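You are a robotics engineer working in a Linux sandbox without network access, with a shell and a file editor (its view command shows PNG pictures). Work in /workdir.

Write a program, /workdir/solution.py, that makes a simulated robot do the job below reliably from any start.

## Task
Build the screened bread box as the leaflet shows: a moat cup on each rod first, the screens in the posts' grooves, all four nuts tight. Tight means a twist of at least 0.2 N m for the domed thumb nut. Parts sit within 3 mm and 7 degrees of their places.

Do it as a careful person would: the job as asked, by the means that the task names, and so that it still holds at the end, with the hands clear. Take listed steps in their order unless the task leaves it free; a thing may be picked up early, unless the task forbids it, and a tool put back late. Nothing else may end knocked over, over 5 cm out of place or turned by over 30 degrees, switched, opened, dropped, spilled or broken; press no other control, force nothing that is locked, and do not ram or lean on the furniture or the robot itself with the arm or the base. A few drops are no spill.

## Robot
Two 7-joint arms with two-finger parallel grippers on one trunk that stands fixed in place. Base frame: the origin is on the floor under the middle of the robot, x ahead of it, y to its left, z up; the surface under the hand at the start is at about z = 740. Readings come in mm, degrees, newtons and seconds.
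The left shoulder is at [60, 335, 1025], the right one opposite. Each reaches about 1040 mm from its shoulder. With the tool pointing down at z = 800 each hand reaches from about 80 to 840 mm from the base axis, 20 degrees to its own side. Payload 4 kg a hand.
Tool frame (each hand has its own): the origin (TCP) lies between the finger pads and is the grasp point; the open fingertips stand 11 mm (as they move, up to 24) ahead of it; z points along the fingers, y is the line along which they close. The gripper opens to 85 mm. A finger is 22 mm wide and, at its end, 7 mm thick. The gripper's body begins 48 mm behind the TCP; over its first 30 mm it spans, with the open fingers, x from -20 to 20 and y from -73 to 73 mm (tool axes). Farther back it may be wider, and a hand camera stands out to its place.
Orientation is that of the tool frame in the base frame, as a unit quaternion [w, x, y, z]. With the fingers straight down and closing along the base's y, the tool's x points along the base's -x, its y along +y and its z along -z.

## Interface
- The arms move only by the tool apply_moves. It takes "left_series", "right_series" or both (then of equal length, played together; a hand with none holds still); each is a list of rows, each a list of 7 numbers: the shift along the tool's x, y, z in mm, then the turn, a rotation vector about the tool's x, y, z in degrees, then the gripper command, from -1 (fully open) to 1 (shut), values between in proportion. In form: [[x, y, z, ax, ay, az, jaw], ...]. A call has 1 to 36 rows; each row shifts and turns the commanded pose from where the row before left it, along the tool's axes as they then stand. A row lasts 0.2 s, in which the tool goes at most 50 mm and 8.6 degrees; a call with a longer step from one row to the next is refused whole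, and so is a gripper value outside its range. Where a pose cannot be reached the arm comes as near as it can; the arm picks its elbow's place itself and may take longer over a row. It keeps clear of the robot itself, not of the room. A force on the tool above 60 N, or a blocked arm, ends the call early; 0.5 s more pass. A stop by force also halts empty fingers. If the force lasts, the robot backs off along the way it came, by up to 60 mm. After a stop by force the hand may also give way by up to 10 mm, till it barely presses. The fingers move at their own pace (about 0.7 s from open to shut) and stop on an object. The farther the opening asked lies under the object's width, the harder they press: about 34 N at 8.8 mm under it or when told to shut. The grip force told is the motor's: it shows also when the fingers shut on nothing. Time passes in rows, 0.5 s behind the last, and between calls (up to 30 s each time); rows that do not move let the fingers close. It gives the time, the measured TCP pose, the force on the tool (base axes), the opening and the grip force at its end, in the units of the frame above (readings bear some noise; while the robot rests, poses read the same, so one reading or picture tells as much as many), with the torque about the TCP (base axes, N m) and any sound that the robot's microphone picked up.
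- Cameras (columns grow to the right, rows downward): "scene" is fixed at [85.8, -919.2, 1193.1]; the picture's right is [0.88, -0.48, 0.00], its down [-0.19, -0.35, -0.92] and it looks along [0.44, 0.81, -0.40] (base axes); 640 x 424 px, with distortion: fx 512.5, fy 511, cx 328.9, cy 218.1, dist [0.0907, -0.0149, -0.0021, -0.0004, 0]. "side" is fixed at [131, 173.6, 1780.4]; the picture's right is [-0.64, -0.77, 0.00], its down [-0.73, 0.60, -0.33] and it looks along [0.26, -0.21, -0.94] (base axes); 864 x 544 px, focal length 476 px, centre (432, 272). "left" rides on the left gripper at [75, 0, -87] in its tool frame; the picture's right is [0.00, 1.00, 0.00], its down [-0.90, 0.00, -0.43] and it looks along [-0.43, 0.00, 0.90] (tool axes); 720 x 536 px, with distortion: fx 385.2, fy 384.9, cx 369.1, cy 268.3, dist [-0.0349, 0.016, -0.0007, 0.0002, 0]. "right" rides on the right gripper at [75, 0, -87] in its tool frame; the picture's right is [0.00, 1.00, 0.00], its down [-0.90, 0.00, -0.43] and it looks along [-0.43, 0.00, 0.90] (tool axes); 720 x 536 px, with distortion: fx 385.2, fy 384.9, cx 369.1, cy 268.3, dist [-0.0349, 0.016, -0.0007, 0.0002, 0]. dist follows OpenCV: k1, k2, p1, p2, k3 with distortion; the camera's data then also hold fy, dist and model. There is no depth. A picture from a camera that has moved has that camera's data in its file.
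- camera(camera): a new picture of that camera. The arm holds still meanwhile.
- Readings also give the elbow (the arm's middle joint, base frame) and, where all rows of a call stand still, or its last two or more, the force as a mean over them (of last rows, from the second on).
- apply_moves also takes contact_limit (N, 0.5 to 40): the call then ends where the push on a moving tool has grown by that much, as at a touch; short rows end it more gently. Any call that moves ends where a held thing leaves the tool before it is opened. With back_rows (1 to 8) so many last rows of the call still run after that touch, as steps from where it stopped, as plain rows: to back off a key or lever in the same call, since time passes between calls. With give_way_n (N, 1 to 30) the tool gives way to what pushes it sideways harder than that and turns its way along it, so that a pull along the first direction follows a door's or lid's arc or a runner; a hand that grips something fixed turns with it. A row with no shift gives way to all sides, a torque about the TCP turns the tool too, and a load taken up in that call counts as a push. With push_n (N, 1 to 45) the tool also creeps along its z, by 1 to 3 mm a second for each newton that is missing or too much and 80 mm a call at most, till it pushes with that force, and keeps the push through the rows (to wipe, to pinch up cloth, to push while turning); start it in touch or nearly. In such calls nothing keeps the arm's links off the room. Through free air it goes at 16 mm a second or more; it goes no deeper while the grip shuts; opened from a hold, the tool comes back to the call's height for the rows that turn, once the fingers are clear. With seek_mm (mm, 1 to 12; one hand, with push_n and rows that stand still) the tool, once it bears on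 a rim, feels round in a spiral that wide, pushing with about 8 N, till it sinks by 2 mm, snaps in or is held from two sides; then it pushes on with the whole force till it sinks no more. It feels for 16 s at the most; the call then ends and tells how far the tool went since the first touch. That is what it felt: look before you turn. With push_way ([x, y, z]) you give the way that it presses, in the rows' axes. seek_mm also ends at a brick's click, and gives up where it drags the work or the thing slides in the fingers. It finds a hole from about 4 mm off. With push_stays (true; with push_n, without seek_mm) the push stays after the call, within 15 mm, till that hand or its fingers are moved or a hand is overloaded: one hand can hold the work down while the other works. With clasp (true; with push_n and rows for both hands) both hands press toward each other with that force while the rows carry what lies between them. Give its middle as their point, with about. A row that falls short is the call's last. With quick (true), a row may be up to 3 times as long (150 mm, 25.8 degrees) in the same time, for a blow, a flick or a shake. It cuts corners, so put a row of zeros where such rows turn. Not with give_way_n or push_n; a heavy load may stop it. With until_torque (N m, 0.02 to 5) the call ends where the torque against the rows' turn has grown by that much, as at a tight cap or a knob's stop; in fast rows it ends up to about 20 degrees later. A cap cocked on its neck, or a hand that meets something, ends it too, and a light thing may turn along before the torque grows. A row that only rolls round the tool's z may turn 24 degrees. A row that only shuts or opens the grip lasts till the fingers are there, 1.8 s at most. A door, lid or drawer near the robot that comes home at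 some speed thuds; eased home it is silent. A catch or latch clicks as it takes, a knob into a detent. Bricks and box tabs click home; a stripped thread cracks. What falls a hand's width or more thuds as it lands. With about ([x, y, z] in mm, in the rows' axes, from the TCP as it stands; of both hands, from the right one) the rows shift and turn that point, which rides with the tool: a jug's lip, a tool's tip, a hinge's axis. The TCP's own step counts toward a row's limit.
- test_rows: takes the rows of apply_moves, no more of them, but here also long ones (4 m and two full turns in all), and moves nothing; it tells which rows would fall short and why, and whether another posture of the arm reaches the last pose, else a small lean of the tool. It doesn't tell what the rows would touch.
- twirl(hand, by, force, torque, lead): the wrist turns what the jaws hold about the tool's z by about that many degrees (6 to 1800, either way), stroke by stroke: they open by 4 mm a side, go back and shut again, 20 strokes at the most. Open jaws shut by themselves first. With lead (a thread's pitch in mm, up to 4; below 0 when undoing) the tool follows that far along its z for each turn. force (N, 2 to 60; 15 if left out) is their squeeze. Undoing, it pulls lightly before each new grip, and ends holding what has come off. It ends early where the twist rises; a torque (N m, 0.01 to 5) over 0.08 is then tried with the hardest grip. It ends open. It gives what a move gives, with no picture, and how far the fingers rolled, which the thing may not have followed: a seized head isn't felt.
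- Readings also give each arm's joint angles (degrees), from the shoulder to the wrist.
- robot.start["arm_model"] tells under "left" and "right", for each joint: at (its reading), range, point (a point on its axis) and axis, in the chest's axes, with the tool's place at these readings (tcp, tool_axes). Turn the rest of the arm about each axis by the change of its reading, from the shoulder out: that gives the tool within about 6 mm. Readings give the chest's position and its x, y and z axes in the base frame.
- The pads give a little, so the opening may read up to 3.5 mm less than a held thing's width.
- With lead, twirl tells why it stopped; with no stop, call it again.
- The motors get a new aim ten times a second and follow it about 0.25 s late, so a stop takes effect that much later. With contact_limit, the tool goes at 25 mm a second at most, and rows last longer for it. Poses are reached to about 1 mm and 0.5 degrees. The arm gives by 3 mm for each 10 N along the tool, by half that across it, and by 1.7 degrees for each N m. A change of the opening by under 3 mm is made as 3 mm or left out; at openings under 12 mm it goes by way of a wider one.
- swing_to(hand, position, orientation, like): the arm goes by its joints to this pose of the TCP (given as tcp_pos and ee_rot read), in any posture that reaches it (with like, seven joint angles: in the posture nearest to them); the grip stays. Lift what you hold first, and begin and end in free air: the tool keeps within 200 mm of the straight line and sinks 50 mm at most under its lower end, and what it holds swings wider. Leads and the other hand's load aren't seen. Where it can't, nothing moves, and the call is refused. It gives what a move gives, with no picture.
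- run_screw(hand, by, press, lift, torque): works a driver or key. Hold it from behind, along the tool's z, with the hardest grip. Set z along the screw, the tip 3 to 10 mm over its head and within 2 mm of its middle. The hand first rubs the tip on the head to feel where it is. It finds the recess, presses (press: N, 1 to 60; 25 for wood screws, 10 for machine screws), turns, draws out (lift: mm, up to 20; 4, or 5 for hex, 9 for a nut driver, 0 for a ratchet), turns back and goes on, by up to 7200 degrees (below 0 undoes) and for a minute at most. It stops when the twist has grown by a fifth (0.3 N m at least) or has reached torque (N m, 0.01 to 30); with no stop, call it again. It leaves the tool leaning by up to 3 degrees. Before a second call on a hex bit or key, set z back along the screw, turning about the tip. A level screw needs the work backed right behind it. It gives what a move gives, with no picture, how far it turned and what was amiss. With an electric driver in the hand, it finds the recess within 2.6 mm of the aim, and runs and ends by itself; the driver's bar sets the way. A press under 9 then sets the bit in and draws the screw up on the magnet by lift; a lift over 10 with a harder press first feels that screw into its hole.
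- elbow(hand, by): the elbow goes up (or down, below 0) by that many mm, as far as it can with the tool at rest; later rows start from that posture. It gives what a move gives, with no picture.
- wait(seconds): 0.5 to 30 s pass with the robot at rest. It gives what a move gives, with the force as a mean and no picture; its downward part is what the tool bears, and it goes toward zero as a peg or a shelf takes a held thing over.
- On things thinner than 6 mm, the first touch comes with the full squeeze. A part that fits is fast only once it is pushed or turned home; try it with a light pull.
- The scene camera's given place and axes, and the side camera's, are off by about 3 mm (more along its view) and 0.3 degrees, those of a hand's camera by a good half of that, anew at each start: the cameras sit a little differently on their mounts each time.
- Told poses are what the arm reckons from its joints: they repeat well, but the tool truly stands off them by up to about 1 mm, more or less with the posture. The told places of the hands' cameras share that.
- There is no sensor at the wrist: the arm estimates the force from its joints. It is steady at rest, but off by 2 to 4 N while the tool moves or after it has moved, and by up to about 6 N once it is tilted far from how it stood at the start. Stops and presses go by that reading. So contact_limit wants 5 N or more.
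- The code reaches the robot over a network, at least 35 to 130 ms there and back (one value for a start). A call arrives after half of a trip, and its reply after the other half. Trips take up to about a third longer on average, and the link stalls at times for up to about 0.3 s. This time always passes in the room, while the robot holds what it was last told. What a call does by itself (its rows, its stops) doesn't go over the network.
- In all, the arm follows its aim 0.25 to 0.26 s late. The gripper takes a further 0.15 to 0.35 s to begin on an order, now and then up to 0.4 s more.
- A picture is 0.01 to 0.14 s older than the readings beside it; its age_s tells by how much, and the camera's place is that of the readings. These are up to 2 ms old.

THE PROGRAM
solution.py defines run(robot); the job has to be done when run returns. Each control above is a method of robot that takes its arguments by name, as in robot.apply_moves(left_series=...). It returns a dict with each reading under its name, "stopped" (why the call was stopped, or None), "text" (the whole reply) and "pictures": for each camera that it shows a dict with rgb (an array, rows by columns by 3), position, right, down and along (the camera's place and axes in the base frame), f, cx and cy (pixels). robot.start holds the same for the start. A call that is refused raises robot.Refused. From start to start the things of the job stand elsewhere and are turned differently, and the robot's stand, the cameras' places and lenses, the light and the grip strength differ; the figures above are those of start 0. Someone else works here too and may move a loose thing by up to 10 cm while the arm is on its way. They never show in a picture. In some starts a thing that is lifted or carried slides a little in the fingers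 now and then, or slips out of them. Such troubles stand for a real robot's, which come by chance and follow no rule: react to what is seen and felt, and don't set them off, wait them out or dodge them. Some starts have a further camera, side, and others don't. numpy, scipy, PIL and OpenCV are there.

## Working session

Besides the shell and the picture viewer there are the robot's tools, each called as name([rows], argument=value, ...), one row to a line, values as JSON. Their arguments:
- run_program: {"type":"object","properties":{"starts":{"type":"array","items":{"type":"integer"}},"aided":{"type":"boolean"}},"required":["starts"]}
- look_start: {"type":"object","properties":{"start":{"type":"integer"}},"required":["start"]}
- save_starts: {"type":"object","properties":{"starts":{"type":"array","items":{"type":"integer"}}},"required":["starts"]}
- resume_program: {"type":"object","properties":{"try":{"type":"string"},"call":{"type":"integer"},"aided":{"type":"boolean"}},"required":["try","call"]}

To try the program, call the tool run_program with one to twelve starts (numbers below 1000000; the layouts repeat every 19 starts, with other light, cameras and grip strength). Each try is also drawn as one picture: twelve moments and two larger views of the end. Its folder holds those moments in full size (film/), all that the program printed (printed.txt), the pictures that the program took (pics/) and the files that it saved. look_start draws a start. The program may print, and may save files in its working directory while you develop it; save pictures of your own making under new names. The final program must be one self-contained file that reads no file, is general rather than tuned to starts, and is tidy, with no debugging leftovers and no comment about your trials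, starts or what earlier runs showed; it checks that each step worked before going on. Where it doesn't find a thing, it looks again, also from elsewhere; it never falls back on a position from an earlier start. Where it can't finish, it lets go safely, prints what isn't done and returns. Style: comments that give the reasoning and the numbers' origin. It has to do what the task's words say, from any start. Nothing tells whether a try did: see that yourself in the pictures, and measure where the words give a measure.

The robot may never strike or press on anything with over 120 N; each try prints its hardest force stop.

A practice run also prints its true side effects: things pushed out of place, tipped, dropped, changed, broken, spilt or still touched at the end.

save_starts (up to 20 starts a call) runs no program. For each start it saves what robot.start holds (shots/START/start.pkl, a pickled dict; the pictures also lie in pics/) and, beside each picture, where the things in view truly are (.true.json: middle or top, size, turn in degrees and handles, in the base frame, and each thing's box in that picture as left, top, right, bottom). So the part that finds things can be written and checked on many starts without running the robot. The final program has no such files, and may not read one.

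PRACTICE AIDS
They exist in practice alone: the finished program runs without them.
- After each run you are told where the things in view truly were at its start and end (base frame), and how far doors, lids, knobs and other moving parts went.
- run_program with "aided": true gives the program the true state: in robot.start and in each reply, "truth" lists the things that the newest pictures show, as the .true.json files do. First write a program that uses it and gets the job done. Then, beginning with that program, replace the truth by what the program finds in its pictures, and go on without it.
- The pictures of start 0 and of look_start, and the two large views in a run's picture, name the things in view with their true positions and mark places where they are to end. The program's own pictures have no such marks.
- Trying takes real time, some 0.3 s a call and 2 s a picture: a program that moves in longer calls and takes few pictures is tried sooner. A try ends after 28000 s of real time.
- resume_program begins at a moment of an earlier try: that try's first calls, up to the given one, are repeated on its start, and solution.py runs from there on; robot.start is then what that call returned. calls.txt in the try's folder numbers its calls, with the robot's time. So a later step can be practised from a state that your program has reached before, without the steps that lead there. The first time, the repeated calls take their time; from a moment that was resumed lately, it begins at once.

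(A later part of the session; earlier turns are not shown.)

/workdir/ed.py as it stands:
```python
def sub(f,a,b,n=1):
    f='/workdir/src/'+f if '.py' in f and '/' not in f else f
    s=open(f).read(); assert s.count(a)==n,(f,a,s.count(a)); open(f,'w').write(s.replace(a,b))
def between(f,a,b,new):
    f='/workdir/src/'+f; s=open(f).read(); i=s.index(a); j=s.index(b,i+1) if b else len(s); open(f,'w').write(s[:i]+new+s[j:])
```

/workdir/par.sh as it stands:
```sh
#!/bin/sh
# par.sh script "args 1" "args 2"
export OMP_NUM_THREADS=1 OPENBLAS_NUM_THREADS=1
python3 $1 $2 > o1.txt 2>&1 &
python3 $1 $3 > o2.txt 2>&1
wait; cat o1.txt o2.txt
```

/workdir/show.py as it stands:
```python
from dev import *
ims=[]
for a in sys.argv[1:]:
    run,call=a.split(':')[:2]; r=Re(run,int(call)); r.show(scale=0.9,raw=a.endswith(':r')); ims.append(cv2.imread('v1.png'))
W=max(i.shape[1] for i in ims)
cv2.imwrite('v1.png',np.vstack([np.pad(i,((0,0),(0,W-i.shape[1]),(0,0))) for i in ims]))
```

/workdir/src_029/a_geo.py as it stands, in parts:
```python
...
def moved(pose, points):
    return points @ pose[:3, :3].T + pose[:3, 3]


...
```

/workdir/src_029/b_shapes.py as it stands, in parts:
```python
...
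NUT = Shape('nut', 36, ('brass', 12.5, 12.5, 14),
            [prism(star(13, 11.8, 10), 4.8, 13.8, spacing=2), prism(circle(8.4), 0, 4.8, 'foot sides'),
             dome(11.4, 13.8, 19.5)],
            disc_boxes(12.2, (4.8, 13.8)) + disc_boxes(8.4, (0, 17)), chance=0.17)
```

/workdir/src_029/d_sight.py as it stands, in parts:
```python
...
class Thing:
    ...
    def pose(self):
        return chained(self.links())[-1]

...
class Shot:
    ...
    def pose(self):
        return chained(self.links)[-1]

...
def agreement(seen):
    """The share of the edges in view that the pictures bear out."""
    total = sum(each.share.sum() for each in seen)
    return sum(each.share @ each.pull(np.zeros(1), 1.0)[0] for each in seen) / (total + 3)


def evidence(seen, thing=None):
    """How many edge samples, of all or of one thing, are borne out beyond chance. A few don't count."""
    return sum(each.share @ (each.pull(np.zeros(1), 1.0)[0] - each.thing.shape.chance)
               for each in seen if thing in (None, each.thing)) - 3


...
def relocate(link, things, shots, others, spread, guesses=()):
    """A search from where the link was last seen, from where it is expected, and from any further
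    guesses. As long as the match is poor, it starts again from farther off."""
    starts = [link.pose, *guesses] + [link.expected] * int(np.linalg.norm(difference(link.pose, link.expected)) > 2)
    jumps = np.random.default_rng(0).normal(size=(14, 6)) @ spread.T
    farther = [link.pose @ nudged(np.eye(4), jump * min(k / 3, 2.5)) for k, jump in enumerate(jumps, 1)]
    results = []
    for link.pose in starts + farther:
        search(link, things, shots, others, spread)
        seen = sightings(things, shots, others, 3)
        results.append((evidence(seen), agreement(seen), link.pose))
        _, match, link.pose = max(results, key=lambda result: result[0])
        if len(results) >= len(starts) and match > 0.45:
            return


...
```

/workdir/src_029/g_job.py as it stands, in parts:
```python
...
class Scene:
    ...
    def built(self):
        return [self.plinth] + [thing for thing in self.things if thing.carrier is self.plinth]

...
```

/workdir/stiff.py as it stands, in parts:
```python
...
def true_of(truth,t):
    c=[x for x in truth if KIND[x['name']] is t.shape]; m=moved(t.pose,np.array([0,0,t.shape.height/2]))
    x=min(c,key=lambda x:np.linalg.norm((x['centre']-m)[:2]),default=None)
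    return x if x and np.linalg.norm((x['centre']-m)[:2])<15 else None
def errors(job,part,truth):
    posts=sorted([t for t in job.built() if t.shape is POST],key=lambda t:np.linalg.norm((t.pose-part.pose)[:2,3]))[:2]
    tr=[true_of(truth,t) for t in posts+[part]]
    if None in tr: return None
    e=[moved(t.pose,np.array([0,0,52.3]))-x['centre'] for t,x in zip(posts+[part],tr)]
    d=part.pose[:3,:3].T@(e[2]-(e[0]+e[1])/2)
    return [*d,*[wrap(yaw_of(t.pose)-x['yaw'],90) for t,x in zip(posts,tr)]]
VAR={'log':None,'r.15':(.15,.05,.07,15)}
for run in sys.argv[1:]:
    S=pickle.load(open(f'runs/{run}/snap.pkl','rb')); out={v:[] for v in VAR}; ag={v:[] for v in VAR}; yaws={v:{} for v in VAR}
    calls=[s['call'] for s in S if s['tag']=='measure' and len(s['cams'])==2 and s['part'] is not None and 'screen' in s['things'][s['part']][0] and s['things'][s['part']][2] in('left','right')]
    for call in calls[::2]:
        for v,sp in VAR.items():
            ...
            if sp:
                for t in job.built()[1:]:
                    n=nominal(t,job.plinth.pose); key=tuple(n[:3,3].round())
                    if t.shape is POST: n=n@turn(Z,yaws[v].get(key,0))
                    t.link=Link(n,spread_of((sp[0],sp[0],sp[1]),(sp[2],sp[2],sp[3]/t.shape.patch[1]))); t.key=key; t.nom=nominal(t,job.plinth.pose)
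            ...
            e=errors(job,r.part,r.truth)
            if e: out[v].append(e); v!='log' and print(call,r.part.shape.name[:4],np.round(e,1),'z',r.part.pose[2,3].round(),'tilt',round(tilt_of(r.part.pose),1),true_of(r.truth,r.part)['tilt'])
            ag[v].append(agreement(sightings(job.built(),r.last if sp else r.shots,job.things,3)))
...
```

```bash
cd /workdir; python - <<'E'
from ed import *
sub('d_sight.py','''        results.append((evidence(seen), agreement(seen), link.pose))
''','''        samples = sum(each.share.sum() for each in seen) + 1
        results.append((evidence(seen) / np.sqrt(samples), agreement(seen), link.pose))
''')
s=open('stiff.py').read()
s=s.replace("VAR={'log':None,'r.15':(.15,.05,.07,15)}","VAR={'log':None,'r.7':(.7,.7,1,15),'r.3':(.3,.1,.15,15),'r.15':(.15,.05,.07,15)}")
s=s.replace("'screen' in s['things'][s['part']][0]","s['things'][s['part']][0] in os.environ['WHAT'].split(',')")
s=s.replace("def errors(job,part,truth):\n","""def errors(job,part,truth):
    if 'screen' not in part.shape.name:
        a,b=true_of(truth,part),true_of(truth,job.plinth)
        if not(a and b) or part.pose[2,3]<905: return None
        return [*((moved(part.pose,np.array([0,0,part.shape.height/2]))-a['centre'])-(job.plinth.pose[:3,3]+[0,0,90.5]-b['centre'])),0,0]
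""")
s=s.replace("; v!='log' and print(","; 0 and print(").replace("calls[::2]","calls[::int(os.environ.get('EVERY',2))]")
s=s.replace("for t in job.built()[1:]:\n                    n=","for t in job.built()[1:]:\n                    if t.shape is NUT: continue\n                    n=")
open('stiff.py','w').write(s)
E
time WHAT=roof EVERY=1 sh par.sh stiff.py "027_start14 027_start13 025_start0 027_start4" "027_start18 027_start2 025_start2" | cut -c1-120
```

```text
027_start14 log   4 rms [0.32 0.4  9.48 0.   0.  ] max [ 0.61  0.49 10.29  0.    0.  ] agree 0.583
027_start14 r.7   5 rms [0.4  2.29 9.66 0.   0.  ] max [ 0.68  5.05 10.09  0.    0.  ] agree 0.59
027_start14 r.3   5 rms [0.78 2.15 9.8  0.   0.  ] max [ 1.7   4.72 10.12  0.    0.  ] agree 0.576
027_start14 r.15  5 rms [0.67 2.13 9.79 0.   0.  ] max [ 1.47  4.67 10.08  0.    0.  ] agree 0.57
027_start13 log   3 rms [0.86 0.89 9.01 0.   0.  ] max [1.1  1.3  9.23 0.   0.  ] agree 0.595
027_start13 r.7   3 rms [0.82 0.96 9.65 0.   0.  ] max [1.12 1.35 9.92 0.   0.  ] agree 0.591
027_start13 r.3   3 rms [0.73 0.88 9.7  0.   0.  ] max [ 1.    1.24 10.13  0.    0.  ] agree 0.579
027_start13 r.15  3 rms [0.68 0.87 9.71 0.   0.  ] max [ 0.95  1.26 10.12  0.    0.  ] agree 0.572
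025_start0 log   4 rms [0.45 0.59 8.84 0.   0.  ] max [0.74 0.91 9.01 0.   0.  ] agree 0.573
025_start0 r.7   4 rms [0.13 0.64 9.34 0.   0.  ] max [0.18 0.74 9.76 0.   0.  ] agree 0.567
025_start0 r.3   4 rms [0.26 0.54 9.41 0.   0.  ] max [0.34 0.58 9.91 0.   0.  ] agree 0.565
025_start0 r.15  4 rms [0.36 0.59 9.35 0.   0.  ] max [0.63 0.62 9.78 0.   0.  ] agree 0.557
027_start4 log   4 rms [2.79 3.74 9.46 0.   0.  ] max [5.5  7.4  9.87 0.   0.  ] agree 0.57
027_start4 r.7   4 rms [3.5  5.1  9.94 0.   0.  ] max [ 6.89 10.17 10.13  0.    0.  ] agree 0.611
027_start4 r.3   4 rms [3.46 5.23 9.98 0.   0.  ] max [ 6.79 10.43 10.16  0.    0.  ] agree 0.6
027_start4 r.15  4 rms [3.41 5.25 9.92 0.   0.  ] max [ 6.74 10.48 10.18  0.    0.  ] agree 0.596
027_start18 log   3 rms [0.85 0.5  8.14 0.   0.  ] max [1.21 0.72 9.03 0.   0.  ] agree 0.588
027_start18 r.7   3 rms [0.63 0.39 8.55 0.   0.  ] max [0.94 0.62 9.38 0.   0.  ] agree 0.59
027_start18 r.3   3 rms [0.77 0.44 8.87 0.   0.  ] max [1.05 0.68 9.41 0.   0.  ] agree 0.564
027_start18 r.15  3 rms [1.07 0.47 8.81 0.   0.  ] max [1.51 0.73 9.54 0.   0.  ] agree 0.556
027_start2 log   3 rms [0.74 1.08 8.46 0.   0.  ] max [1.19 1.45 8.69 0.   0.  ] agree 0.574
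027_start2 r.7   3 rms [0.67 0.93 8.61 0.   0.  ] max [1.02 1.24 8.89 0.   0.  ] agree 0.579
027_start2 r.3   3 rms [0.69 0.87 8.7  0.   0.  ] max [1.02 1.14 8.87 0.   0.  ] agree 0.566
027_start2 r.15  3 rms [0.71 0.81 8.66 0.   0.  ] max [0.98 1.07 8.84 0.   0.  ] agree 0.557
025_start2 log   3 rms [0.63 0.66 8.93 0.   0.  ] max [0.91 0.76 9.14 0.   0.  ] agree 0.588
025_start2 r.7   3 rms [0.53 0.71 9.54 0.   0.  ] max [0.75 0.84 9.87 0.   0.  ] agree 0.593
025_start2 r.3   3 rms [0.49 0.65 9.58 0.   0.  ] max [0.66 0.76 9.73 0.   0.  ] agree 0.579
025_start2 r.15  3 rms [0.54 0.64 9.55 0.   0.  ] max [0.74 0.72 9.72 0.   0.  ] agree 0.568
real	1m42.632s
user	2m45.282s
sys	0m1.309s
```

```bash
cd /workdir; sed -i "s/; 0 and print(/; os.environ.get('V')==v and print(/" stiff.py; V=r.3 WHAT=roof EVERY=1 sh par.sh stiff.py "027_start14" "027_start4" | grep -v rms | cut -c1-120; grep -A22 "what=roof" runs/027_start4/notes.txt | head -40 | awk '{ $2=""; $4=""; print }' | cut -c1-200
```

```text
534 roof [ 1.7 -4.7  9.8  0.   0. ] z 1137.0 tilt 1.9 2
547 roof [-0.2 -0.1  9.9  0.   0. ] z 940.0 tilt 0.9 1
550 roof [-0.  -0.4  9.4  0.   0. ] z 926.0 tilt 0.1 0
553 roof [-0.   0.5  9.8  0.   0. ] z 926.0 tilt 0.1 0
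556 roof [-0.3 -0.7 10.1  0.   0. ] z 914.0 tilt 0.0 0
504 roof [ -6.8 -10.4  10.1   0.    0. ] z 1137.0 tilt 1.5 2
514 roof [-1.3  0.2 10.   0.   0. ] z 940.0 tilt 0.5 1
517 roof [-0.   0.6 10.2  0.   0. ] z 927.0 tilt 0.4 0
520 roof [0.  0.6 9.6 0.  0. ] z 913.0 tilt 0.4 0
483  t1005  way what=roof arm=right at=[ 621. -239. 762.] seat=None to=[ 760. 0. 1140.] worth=-11
489  t1037  close near=[('plin', 127, (0.49)), ('floo', 116, (0.57)), ('roof', 268, (0.62)), ('long', 116, (0.69)), ('long', 89, (0.85)), ('shor', 7, (0.23)), ('shor', 48, (0.51)), ('post', 41, (0.56)
500  t1058  way what=over arm=left worth=-6
504  t1067  measure match=[(246, (0.72)), (146, (0.51))] built=[0.0, 0.0] at=[ 759.7 -2.6 1137.2] tilt=1.6 true-est=[6. 8.2] foot=1134.0 plinth=[0.5 0.8]
514  t1094  measure match=[(83, (0.55)), (272, (0.69))] built=[(0.5), (0.65)] at=[624.5 0.7 939.5] tilt=0.5 true-est=[1.5 0.4] foot=939.0 plinth=[0.7 0.7]
517  t1097  measure match=[(82, (0.52)), (286, (0.69))] built=[(0.52), (0.63)] at=[615.4 0. 926.4] tilt=0.3 true-est=[0.7 0. ] foot=926.0 plinth=[0.7 0.7]
517  t1097  line miss=[ 0.01 -0.22 0.37 0.25 -0.26 -0.07] offset=0.4
520  t1101  measure match=[(87, (0.54)), (294, (0.66))] built=[(0.54), (0.67)] at=[615.4 -0.4 913. ] tilt=0.3 true-est=[0.7 0.4] foot=913.0 plinth=[0.9 1.1]
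520  t1101  down height=12.0 stopped=None force=[1.2, 0.6, -1.1]
526  t1111  measure match=[(239, (0.59)), (291, (0.65))] built=[(0.53), (0.63)] at=[615.5 0. 900.4] tilt=0.2 true-est=[0.5 0. ] foot=901.0 plinth=[0.6 0.8]
526  t1111  seated miss=[-0.1 0.1 -0.7] turned=0.3 tilt=0.2
526  t1111  way what=nut arm=left at=[421. -36. 740.] seat=1 to=[529. 74. 909.] worth=-2
530  t1129  close near=[('plin', 54, (0.55)), ('floo', 34, (0.79)), ('shor', 4, (0.33)), ('post', 5, (0.25)), ('cup', 70, (0.69)), ('cup', 67, (0.57)), ('nut', 100, (0.52)), ('nut', 81, (0.57))] at=[4
539  t1145  measure match=[(97, (0.41)), (74, (0.4))] built=[(0.63), (0.61)] at=[527.4 73.7 940.7] tilt=0.3 true-est=[-69.4 57.2] foot=740.0 plinth=[-0.1 0.7]
542  t1149  measure match=[(102, (0.41)), (70, (0.38))] built=[(0.63), (0.61)] at=[530. 73.5 926.1] tilt=0.6 true-est=[-71.9 57.5] foot=740.0 plinth=[-0.2 1.1]
542  t1149  line miss=[ 0.47 -0.55 0.16 -0.45 -0.42 -0. ] offset=0.73
545  t1152  measure match=[(112, (0.47)), (71, (0.22))] built=[(0.64), (0.6)] at=[530.7 73.7 915.4] tilt=1.4 true-est=[-72.5 57.2] foot=740.0 plinth=[-0.2 1. ]
545  t1152  down height=6.3 stopped=None force=[0.1, 0.8, 2.9]
550  t1158  measure match=[(105, (0.56)), (96, (0.49))] built=[(0.63), (0.63)] at=[529.4 74.7 915.7] tilt=0.3 true-est=[-71.4 56.4] foot=740.0 plinth=[-0.1 0.5]
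550  t1158  seated miss=[ 0. -0.1 0.6] turned=0 tilt=0.3
550  t1158  way what=nut arm=right at=[368. 67. 740.] seat=0 to=[523. -65. 909.] worth=-3
554  t1175  close near=[('plin', 60, (0.77)), ('cup', 69, (0.77)), ('nut', 63, (0.55)), ('nut', 86, (0.42)), ('nut', 76, (0.52))] at=[368.4 66.7 740. ] tilt=0.0 true-est=[89.6 64.3] foot=740.0 plinth=
563  t1192  measure match=[(75, (0.55)), (68, (0.42))] built=[(0.59), (0.55)] at=[522.5 -65.4 940.3] tilt=0.9 true-est=[-64.4 196.5] foot=740.0 plinth=[0.7 0.5]
```

```bash
cd /workdir; python show.py 027_start4:504 027_start14:534 >/dev/null 2>&1; grep -hA4 "what=over" runs/02[579]*/notes.txt | grep " measure " | awk '{ $2=""; $4=""; print }' | cut -c1-160
```

```text
231  t564  measure match=[(72, (0.78)), (58, (0.79))] built=[0.0, 0.0] at=[ 596.6 -3.3 1141.5] tilt=0.5 true-est=[ 2.4 -4.7] foot=1140.0 plinth=[-0.3 -0.8]
241  t588  measure match=[(73, (0.69)), (307, (0.68))] built=[(0.79), (0.74)] at=[664.1 -3.4 941.9] tilt=0.9 true-est=[ 1. -0.7] foot=940.0 plinth=[-0.1 -0.3]
244  t590  measure match=[(73, (0.71)), (317, (0.67))] built=[(0.79), (0.74)] at=[662.7 -1. 925.3] tilt=0.2 true-est=[ 1.3 -1.1] foot=924.0 plinth=[-0.3 -0.2]
221  t523  measure match=[(82, (0.66)), (66, (0.63))] built=[0.0, 0.0] at=[ 765.6 -7.4 1140.8] tilt=0.4 true-est=[-0.6 1.4] foot=1139.0 plinth=[-0.2 0.3]
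231  t551  measure match=[(66, (0.53)), (225, (0.59))] built=[(0.71), (0.66)] at=[551.5 -49.2 942.6] tilt=0.9 true-est=[-0.5 0.3] foot=941.0 plinth=[-0.6 0. ]
234  t554  measure match=[(60, (0.61)), (241, (0.65))] built=[(0.71), (0.67)] at=[556.2 -50.9 926.6] tilt=0.1 true-est=[-0.1 -0.1] foot=926.0 plinth=[-0.5 0.3]
534  t1143  measure match=[(104, (0.52)), (66, (0.4))] built=[0.0, 0.0] at=[ 764.2 -14.1 1137.9] tilt=1.9 true-est=[ 3.3 19.8] foot=1133.0 plinth=[-0.3 -0.5]
547  t1175  measure match=[(73, (0.43)), (241, (0.69))] built=[(0.49), (0.64)] at=[575.8 -42.6 939.8] tilt=1.0 true-est=[0.2 0.9] foot=939.0 plinth=[-0. 0.6]
550  t1179  measure match=[(73, (0.45)), (284, (0.7))] built=[(0.49), (0.64)] at=[555.6 -51.9 925.5] tilt=0.1 true-est=[0.4 1. ] foot=926.0 plinth=[0.3 0.6]
214  t530  measure match=[(60, (0.79)), (58, (0.52))] built=[0.0, 0.0] at=[ 599.7 -6.7 1141.1] tilt=0.6 true-est=[ 1.3 -0.4] foot=1139.0 plinth=[ 0.4 -0.4]
225  t552  measure match=[(57, (0.7)), (47, (0.54))] built=[0.0, 0.0] at=[ 596.9 -1. 1142.7] tilt=1.4 true-est=[3.1 1.1] foot=1140.0 plinth=[ 0.4 -0.4]
235  t578  measure match=[(63, (0.68)), (326, (0.68))] built=[(0.71), (0.62)] at=[442.2 -59.9 943.1] tilt=0.8 true-est=[-0.2 0.9] foot=941.0 plinth=[ 0.7 -1. ]
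238  t581  measure match=[(55, (0.63)), (332, (0.66))] built=[(0.72), (0.63)] at=[437.8 -61.2 924.9] tilt=0.3 true-est=[0.2 0.3] foot=924.0 plinth=[ 0.8 -1. ]
165  t390  measure match=[(74, (0.74)), (156, (0.59))] built=[0.0, 0.0] at=[ 597.4 -8.3 1140.9] tilt=0.9 true-est=[ 3.6 -0.8] foot=1139.0 plinth=[ 0.5 -0. ]
176  t415  measure match=[(70, (0.69)), (43, (0.61))] built=[0.0, 0.0] at=[ 756.4 -1.8 1141.3] tilt=1.0 true-est=[ 3.7 -1.1] foot=1139.0 plinth=[ 0.5 -0. ]
186  t442  measure match=[(55, (0.63)), (228, (0.62))] built=[(0.74), (0.76)] at=[617.4 -1.8 940.9] tilt=0.3 true-est=[ 0.6 -1.2] foot=940.0 plinth=[1.3 0.1]
189  t444  measure match=[(81, (0.61)), (244, (0.69))] built=[(0.74), (0.78)] at=[614.4 -0.8 925.4] tilt=0.2 true-est=[ 1.6 -0.3] foot=925.0 plinth=[ 1.2 -0.1]
504  t1067  measure match=[(246, (0.72)), (146, (0.51))] built=[0.0, 0.0] at=[ 759.7 -2.6 1137.2] tilt=1.6 true-est=[6. 8.2] foot=1134.0 plinth=[0.5 0.8]
514  t1094  measure match=[(83, (0.55)), (272, (0.69))] built=[(0.5), (0.65)] at=[624.5 0.7 939.5] tilt=0.5 true-est=[1.5 0.4] foot=939.0 plinth=[0.7 0.7]
517  t1097  measure match=[(82, (0.52)), (286, (0.69))] built=[(0.52), (0.63)] at=[615.4 0. 926.4] tilt=0.3 true-est=[0.7 0. ] foot=926.0 plinth=[0.7 0.7]
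179  t399  measure match=[(51, (0.58)), (58, (0.56))] built=[0.0, 0.0] at=[ 600.6 -8.1 1142.1] tilt=0.4
186  t414  measure match=[(46, (0.61))] built=[0.0] at=[ 601.3 -11.1 1140.9] tilt=0.7
191  t426  measure match=[(71, (0.65)), (75, (0.5))] built=[0.0, 0.0] at=[ 751.7 -0. 1142.3] tilt=1.0
198  t444  measure match=[(46, (0.6))] built=[0.0] at=[ 753.1 -0.9 1142. ] tilt=1.1
202  t454  measure match=[(73, (0.59)), (266, (0.7))] built=[(0.68), (0.76)] at=[573.3 51. 953.7] tilt=1.0
524  t1092  measure match=[(199, (0.49)), (71, (0.43))] built=[0.0, 0.0] at=[ 760.9 0.9 1146.7] tilt=1.5
531  t1109  measure match=[(87, (0.48))] built=[0.0] at=[ 765.1 3.6 1145.7] tilt=1.5
535  t1119  measure match=[(77, (0.51)), (257, (0.68))] built=[(0.43), (0.67)] at=[575.5 55.5 951. ] tilt=1.0
171  t422  measure match=[(61, (0.73)), (60, (0.51))] built=[0.0, 0.0] at=[ 600.3 -5.9 1139. ] tilt=0.7
178  t436  measure match=[(49, (0.57))] built=[0.0] at=[ 602.5 -10.3 1139.8] tilt=1.4
183  t448  measure match=[(78, (0.66)), (63, (0.46))] built=[0.0, 0.0] at=[ 755.6 1.2 1141.8] tilt=0.8
190  t465  measure match=[(48, (0.66))] built=[0.0] at=[ 754.2 0.4 1139.7] tilt=1.5
194  t477  measure match=[(43, (0.68)), (320, (0.62))] built=[(0.71), (0.64)] at=[530.8 79.5 955.1] tilt=0.4
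527  t1157  measure match=[(219, (0.61)), (82, (0.46))] built=[0.0, 0.0] at=[ 770.5 7.2 1138.8] tilt=1.9
534  t1175  measure match=[(81, (0.54))] built=[0.0] at=[ 763.7 5.5 1137.4] tilt=2.3
538  t1189  measure match=[(84, (0.53)), (305, (0.57))] built=[(0.5), (0.57)] at=[525. 86.2 952.3] tilt=0.8
233  t553  measure match=[(57, (0.75)), (56, (0.47))] built=[0.0, 0.0] at=[ 603.5 -7.2 1142.4] tilt=0.8
240  t566  measure match=[(41, (0.7))] built=[0.0] at=[ 602.5 -10.4 1142.5] tilt=1.0
245  t577  measure match=[(80, (0.71)), (90, (0.68))] built=[0.0, 0.0] at=[ 753.4 5.4 1141.2] tilt=0.9
252  t595  measure match=[(40, (0.63))] built=[0.0] at=[ 750.9 3.3 1141.3] tilt=1.1
256  t605  measure match=[(65, (0.55)), (213, (0.73))] built=[(0.69), (0.73)] at=[598.6 -98.2 957. ] tilt=1.0
913  t1858  measure match=[(114, (0.54)), (71, (0.49))] built=[0.0, 0.0] at=[ 763.3 7.9 1145.4] tilt=2.0
921  t1876  measure match=[(84, (0.52))] built=[0.0] at=[ 764.5 0.7 1145.2] tilt=1.8
925  t1885  measure match=[(71, (0.62)), (240, (0.62))] built=[(0.56), (0.61)] at=[ 602.8 -104.4 952.6] tilt=0.8
```

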